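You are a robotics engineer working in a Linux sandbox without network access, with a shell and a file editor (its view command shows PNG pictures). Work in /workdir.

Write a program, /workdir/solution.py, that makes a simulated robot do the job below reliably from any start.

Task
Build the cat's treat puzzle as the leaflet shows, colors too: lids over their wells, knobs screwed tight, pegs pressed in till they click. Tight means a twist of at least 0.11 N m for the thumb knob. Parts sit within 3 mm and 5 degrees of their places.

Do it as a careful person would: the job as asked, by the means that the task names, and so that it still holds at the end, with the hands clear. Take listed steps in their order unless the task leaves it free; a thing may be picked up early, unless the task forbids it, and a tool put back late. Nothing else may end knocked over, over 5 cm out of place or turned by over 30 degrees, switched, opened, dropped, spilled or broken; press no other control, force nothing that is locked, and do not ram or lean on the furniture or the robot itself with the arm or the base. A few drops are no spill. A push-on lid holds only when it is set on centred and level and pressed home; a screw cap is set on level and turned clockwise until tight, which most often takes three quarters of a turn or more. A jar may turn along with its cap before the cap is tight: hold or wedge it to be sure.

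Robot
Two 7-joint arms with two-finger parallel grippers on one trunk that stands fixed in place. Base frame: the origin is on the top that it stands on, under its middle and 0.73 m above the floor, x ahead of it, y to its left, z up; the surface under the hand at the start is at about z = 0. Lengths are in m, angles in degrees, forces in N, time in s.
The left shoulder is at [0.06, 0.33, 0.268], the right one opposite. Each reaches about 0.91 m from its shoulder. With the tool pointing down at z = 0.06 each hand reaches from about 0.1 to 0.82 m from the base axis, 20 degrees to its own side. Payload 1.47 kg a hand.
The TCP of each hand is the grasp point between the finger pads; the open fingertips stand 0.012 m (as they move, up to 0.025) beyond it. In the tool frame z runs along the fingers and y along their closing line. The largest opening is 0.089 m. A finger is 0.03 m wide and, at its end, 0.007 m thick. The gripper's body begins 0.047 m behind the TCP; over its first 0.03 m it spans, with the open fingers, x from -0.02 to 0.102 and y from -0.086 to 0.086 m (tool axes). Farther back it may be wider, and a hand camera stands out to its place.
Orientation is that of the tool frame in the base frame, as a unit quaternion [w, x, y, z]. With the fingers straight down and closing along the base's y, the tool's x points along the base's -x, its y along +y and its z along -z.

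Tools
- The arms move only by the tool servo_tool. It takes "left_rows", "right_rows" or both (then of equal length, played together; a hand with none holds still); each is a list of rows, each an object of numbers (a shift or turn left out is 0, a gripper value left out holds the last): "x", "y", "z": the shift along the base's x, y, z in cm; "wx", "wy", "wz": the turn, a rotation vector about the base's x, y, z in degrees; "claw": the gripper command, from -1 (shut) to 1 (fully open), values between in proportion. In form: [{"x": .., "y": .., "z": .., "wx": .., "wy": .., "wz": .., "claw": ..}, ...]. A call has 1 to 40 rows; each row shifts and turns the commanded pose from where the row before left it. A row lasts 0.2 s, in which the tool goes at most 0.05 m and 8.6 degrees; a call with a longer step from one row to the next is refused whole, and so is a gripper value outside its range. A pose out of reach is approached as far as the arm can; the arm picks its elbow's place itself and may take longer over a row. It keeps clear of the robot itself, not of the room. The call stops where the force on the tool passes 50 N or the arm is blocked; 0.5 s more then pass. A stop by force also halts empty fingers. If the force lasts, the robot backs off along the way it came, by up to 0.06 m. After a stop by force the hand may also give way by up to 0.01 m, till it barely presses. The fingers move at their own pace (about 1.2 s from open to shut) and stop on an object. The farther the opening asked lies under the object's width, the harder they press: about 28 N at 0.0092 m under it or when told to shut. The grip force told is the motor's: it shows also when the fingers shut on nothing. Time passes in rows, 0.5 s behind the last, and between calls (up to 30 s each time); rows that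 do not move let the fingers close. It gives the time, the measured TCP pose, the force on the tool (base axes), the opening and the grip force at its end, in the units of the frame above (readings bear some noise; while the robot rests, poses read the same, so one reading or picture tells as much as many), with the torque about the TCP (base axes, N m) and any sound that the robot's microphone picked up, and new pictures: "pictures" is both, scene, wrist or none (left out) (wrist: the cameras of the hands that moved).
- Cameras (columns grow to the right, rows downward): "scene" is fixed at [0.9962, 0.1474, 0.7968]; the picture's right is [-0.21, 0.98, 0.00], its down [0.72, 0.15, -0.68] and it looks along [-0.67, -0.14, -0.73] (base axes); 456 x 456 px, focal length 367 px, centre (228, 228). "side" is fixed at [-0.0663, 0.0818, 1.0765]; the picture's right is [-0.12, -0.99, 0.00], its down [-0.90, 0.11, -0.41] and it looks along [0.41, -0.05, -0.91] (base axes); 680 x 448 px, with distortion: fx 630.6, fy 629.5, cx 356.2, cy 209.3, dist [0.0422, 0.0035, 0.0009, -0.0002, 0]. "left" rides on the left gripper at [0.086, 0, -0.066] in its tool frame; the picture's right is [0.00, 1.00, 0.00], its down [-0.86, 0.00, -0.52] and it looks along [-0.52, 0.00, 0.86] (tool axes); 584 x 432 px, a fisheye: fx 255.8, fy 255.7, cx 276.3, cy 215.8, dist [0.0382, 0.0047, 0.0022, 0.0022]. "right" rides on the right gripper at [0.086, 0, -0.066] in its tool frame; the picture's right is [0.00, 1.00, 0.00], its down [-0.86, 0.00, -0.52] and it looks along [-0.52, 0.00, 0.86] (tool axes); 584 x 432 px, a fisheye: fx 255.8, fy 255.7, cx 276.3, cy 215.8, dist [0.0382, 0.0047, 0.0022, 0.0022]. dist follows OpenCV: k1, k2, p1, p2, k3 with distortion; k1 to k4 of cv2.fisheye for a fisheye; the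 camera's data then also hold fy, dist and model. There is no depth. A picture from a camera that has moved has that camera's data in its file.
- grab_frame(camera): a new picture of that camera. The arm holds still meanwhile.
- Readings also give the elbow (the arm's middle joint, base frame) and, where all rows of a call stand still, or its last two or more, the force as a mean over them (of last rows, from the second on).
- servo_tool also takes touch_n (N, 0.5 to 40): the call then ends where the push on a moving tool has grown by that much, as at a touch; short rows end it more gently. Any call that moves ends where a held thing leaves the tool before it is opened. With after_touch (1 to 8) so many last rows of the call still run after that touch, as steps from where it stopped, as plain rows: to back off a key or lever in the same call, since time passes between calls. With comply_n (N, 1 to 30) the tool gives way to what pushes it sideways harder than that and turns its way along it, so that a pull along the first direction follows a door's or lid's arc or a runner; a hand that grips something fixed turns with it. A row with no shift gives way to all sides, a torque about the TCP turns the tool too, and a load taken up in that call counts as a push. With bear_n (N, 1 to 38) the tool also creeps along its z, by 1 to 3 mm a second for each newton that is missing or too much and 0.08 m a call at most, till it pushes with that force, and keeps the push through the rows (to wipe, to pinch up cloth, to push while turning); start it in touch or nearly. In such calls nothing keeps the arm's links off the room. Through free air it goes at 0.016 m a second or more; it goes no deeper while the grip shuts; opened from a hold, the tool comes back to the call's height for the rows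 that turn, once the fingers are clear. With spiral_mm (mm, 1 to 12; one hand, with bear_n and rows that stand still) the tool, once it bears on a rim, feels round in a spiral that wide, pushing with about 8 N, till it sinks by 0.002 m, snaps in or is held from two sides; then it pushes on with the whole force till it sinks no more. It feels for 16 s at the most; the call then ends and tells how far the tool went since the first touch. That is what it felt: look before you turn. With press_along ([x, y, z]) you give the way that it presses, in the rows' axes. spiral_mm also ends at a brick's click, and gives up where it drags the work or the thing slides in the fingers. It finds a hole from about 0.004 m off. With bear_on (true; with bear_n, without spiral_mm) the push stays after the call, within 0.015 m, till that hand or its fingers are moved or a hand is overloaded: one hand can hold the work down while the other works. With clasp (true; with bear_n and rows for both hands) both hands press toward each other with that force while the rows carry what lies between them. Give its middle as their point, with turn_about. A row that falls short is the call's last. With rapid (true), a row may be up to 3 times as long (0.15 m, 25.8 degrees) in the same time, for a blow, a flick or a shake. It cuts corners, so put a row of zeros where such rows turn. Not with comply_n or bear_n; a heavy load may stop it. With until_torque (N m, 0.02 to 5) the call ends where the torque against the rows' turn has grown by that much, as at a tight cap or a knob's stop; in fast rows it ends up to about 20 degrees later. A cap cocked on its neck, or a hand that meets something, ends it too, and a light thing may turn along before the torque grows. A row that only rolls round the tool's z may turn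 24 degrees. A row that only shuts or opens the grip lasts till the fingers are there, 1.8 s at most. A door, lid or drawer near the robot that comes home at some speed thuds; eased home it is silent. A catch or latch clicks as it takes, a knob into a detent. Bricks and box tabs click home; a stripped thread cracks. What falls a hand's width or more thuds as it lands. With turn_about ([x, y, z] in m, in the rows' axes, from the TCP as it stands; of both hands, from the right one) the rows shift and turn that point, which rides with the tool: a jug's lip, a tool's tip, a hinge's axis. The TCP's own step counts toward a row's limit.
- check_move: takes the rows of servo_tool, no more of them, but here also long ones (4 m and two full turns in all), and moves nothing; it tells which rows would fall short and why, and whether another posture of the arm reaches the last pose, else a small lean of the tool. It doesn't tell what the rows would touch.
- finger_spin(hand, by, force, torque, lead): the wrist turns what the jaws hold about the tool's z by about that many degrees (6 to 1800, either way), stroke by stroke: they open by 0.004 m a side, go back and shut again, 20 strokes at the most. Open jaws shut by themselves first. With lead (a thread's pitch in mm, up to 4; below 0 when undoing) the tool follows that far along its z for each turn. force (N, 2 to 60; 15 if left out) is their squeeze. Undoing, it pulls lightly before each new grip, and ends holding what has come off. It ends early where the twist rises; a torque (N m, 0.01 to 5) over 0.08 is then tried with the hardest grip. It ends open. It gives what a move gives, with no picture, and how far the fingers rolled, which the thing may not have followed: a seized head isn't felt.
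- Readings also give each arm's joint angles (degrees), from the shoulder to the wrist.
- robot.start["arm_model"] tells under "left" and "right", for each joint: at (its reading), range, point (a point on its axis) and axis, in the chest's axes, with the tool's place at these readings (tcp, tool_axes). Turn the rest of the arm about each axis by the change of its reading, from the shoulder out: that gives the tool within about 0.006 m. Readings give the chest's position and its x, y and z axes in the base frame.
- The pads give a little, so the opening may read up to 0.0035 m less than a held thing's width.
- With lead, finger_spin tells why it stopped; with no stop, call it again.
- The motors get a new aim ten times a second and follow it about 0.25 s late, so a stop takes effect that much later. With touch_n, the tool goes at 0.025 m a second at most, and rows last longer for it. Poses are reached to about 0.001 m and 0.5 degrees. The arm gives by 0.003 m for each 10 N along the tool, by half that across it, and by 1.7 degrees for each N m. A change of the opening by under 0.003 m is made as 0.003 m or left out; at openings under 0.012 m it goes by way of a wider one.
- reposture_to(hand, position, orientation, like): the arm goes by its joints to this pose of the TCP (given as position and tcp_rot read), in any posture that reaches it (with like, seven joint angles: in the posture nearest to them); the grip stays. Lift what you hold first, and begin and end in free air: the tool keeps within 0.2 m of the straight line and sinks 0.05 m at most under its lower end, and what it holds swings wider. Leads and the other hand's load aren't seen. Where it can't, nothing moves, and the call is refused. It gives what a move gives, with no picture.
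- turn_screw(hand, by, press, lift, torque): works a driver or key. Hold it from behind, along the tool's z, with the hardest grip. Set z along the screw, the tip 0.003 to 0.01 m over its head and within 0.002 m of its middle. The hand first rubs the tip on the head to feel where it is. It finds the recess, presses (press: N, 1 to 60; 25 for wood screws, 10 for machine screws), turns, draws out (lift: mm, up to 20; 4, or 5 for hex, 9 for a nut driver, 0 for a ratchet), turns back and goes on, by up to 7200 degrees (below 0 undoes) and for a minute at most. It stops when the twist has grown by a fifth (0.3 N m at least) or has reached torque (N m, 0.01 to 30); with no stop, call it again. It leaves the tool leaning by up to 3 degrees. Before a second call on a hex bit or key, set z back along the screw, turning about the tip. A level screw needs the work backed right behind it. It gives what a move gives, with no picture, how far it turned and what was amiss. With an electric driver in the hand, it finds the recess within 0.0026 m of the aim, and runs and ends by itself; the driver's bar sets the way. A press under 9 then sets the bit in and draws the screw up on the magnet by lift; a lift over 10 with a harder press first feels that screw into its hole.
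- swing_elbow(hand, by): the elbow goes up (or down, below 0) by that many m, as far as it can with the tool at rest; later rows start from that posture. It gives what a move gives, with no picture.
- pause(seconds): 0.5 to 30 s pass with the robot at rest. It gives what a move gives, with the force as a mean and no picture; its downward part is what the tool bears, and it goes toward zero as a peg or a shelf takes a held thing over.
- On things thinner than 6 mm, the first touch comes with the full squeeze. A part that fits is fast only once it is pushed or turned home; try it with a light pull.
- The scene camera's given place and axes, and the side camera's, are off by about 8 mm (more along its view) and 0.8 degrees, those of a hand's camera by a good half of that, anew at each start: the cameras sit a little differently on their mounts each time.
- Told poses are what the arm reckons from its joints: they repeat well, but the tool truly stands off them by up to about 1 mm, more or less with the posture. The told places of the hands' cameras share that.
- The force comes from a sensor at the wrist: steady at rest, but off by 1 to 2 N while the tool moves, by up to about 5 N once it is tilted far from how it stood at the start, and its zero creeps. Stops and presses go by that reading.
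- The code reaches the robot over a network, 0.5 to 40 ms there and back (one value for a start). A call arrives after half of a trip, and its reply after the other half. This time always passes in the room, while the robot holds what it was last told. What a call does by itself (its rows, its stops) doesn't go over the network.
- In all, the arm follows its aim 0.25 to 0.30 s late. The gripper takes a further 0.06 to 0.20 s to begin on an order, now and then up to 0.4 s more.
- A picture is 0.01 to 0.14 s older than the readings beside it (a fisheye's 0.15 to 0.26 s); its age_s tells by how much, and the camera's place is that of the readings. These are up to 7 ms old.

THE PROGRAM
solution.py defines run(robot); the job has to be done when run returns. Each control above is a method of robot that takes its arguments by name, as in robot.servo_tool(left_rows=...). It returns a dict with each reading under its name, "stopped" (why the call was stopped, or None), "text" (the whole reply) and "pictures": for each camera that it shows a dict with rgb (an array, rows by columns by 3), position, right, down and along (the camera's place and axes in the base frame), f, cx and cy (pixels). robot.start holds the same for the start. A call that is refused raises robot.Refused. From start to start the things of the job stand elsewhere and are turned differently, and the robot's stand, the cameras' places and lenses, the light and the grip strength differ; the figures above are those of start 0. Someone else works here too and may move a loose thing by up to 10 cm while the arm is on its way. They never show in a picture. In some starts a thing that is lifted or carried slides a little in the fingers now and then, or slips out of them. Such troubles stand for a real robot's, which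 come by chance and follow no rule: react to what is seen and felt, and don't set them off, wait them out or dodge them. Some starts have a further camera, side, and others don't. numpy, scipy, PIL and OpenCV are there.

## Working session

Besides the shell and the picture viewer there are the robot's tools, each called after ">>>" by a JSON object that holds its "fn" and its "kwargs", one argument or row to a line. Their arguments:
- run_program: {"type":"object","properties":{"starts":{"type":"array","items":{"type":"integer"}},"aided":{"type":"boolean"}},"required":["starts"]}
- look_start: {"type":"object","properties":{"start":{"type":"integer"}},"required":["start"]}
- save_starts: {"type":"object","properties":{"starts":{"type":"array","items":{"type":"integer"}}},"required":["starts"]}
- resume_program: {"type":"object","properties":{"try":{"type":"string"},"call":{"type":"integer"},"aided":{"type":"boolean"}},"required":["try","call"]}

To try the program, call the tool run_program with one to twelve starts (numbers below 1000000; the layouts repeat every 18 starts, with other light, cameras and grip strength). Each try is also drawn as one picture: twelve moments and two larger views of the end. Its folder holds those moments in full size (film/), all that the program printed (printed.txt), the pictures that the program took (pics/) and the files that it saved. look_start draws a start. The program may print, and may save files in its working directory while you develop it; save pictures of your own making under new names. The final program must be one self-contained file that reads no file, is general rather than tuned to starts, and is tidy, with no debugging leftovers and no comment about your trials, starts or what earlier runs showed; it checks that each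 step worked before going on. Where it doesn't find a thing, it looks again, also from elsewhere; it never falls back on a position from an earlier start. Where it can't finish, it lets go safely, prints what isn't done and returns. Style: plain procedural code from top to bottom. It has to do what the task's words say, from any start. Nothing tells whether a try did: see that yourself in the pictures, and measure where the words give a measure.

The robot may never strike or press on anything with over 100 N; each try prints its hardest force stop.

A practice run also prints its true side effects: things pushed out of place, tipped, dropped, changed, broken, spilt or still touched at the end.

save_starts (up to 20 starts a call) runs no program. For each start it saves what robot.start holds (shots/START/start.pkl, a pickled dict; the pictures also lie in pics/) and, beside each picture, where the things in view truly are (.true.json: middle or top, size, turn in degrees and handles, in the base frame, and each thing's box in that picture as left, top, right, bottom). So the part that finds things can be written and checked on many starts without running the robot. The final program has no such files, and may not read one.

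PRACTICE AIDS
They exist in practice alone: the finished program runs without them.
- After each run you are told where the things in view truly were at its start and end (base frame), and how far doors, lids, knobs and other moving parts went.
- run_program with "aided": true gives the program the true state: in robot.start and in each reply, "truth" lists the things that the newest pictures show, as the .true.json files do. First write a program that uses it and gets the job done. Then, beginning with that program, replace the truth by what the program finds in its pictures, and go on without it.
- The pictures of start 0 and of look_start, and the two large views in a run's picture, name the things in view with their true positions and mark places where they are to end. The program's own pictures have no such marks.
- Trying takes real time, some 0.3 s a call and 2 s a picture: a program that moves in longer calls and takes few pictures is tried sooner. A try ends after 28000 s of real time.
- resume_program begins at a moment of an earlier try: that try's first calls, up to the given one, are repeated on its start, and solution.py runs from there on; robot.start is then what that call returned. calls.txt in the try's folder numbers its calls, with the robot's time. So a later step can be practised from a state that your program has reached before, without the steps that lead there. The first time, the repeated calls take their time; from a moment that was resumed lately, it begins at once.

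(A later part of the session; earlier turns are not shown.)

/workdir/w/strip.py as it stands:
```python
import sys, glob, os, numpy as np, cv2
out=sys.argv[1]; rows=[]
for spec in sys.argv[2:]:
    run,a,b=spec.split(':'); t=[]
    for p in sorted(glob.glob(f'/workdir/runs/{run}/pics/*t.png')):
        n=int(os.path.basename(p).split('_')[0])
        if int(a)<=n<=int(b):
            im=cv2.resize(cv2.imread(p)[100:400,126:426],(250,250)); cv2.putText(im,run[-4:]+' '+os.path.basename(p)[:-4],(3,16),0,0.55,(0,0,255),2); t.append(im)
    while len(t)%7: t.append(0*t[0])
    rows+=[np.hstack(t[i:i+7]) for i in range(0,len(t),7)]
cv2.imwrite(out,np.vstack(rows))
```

View /workdir/w/shut_views.png

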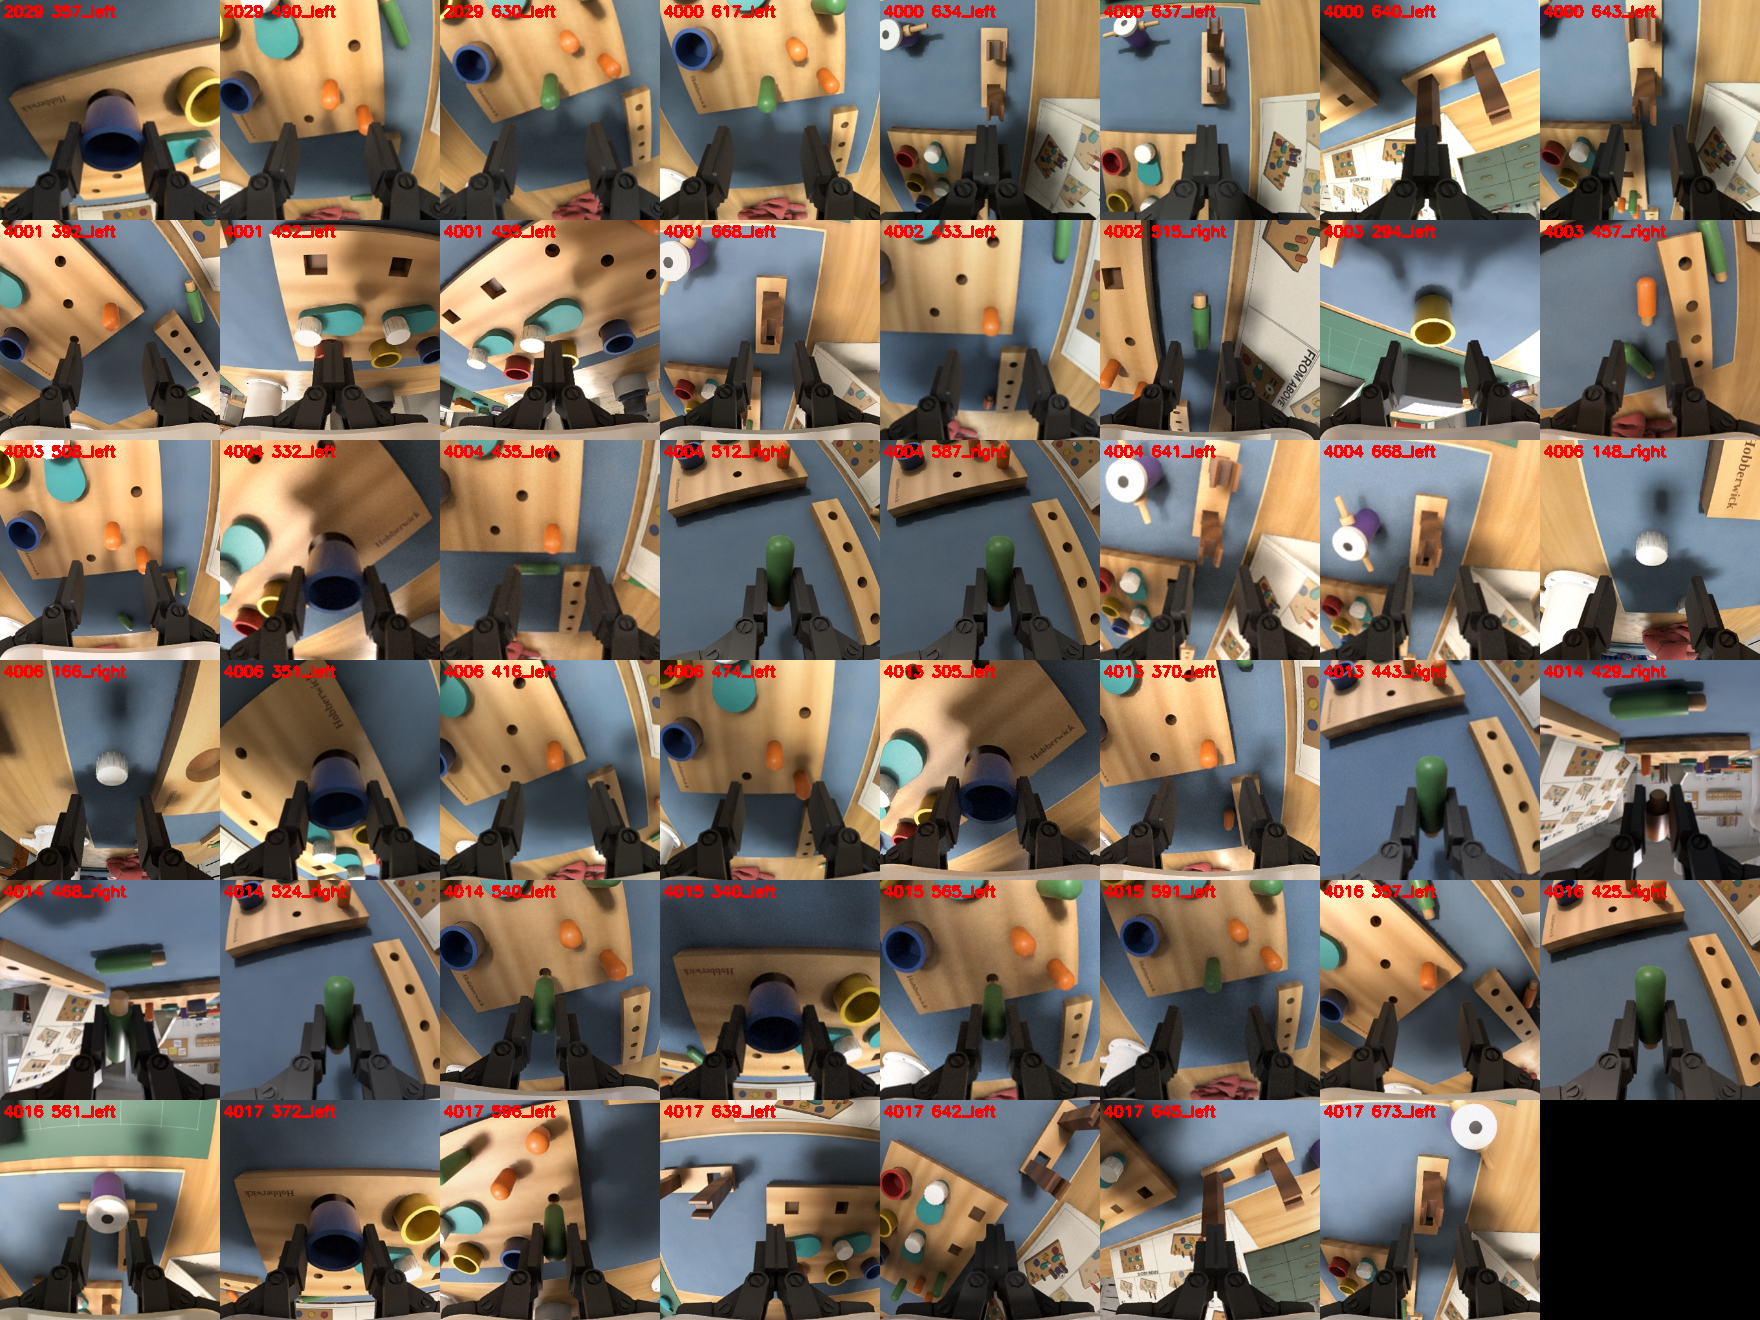

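```bash
cd /workdir/w && python3 strip.py strip_d.png 049_start4000:615:665 049_start4001:392:520 && sed -n 425,470p /workdir/runs/049_start4001/calls.txt | tr '\n' ';'; echo; sed -n 618,650p /workdir/runs/049_start4000/calls.txt | tr '\n' ';'
```

```text
425 1022.6 s servo_tool;426 1023.7 s pause;427 1023.8 s grab_frame;428 1029.2 s servo_tool;429 1030.4 s pause;430 1030.4 s grab_frame;431 1031.2 s servo_tool;432 1032.0 s servo_tool;433 1032.7 s servo_tool;434 1035.7 s servo_tool;435 1036.8 s servo_tool;436 1038.0 s servo_tool;437 1039.7 s servo_tool;438 1043.5 s servo_tool;439 1046.8 s servo_tool;440 1047.9 s pause;441 1047.9 s grab_frame;442 1049.0 s servo_tool;443 1049.8 s servo_tool;444 1050.5 s servo_tool;445 1052.0 s servo_tool;446 1052.7 s servo_tool;447 1053.5 s servo_tool;448 1054.2 s servo_tool;449 1055.4 s servo_tool;450 1056.9 s servo_tool;451 1058.4 s servo_tool;452 1059.8 s servo_tool;453 1061.3 s servo_tool;454 1063.0 s servo_tool;455 1063.8 s servo_tool;456 1064.5 s servo_tool;457 1065.3 s servo_tool;458 1066.0 s servo_tool;459 1066.8 s servo_tool;460 1067.9 s servo_tool;461 1069.7 s servo_tool;462 1071.2 s servo_tool;463 1072.3 s pause;464 1072.4 s grab_frame;465 1079.2 s servo_tool;466 1082.5 s servo_tool;467 1083.6 s pause;468 1083.6 s grab_frame;469 1089.4 s servo_tool;470 1090.5 s pause;
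618 1299.4 s servo_tool;619 1300.5 s pause;620 1300.6 s grab_frame;621 1301.5 s servo_tool;622 1302.3 s servo_tool;623 1303.2 s servo_tool;624 1306.1 s servo_tool;625 1307.5 s servo_tool;626 1309.1 s servo_tool;627 1314.5 s servo_tool;628 1315.6 s pause;629 1315.7 s grab_frame;630 1316.9 s servo_tool;631 1319.1 s servo_tool;632 1320.1 s servo_tool;633 1321.8 s servo_tool;634 1323.0 s pause;635 1323.0 s grab_frame;636 1326.1 s servo_tool;637 1327.3 s pause;638 1327.3 s grab_frame;639 1330.6 s servo_tool;640 1331.8 s pause;641 1331.8 s grab_frame;642 1333.3 s swing_elbow;643 1336.5 s servo_tool;644 1337.7 s pause;645 1337.7 s grab_frame;646 1339.1 s servo_tool;647 1339.9 s servo_tool;648 1340.7 s servo_tool;649 1343.7 s servo_tool;650 1345.7 s servo_tool;
```

View /workdir/w/strip_d.png

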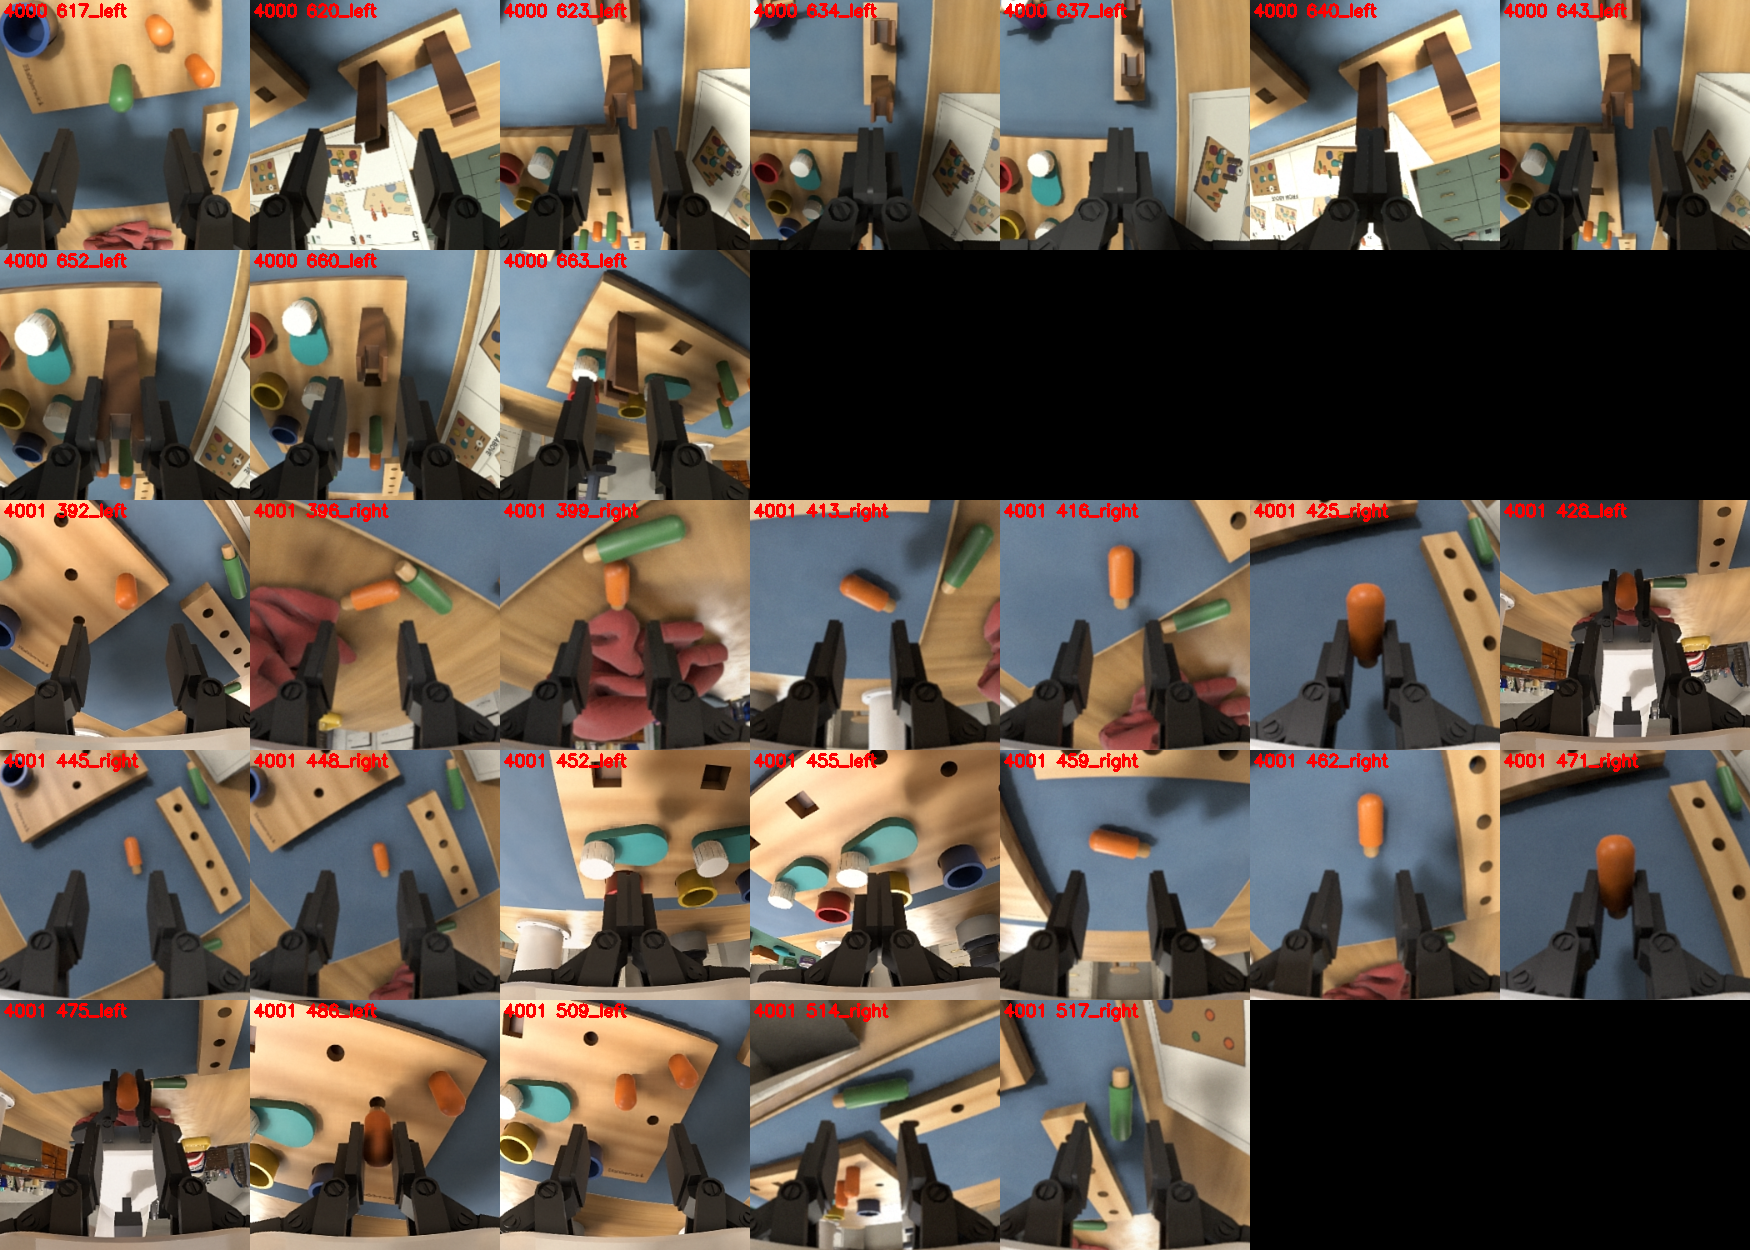

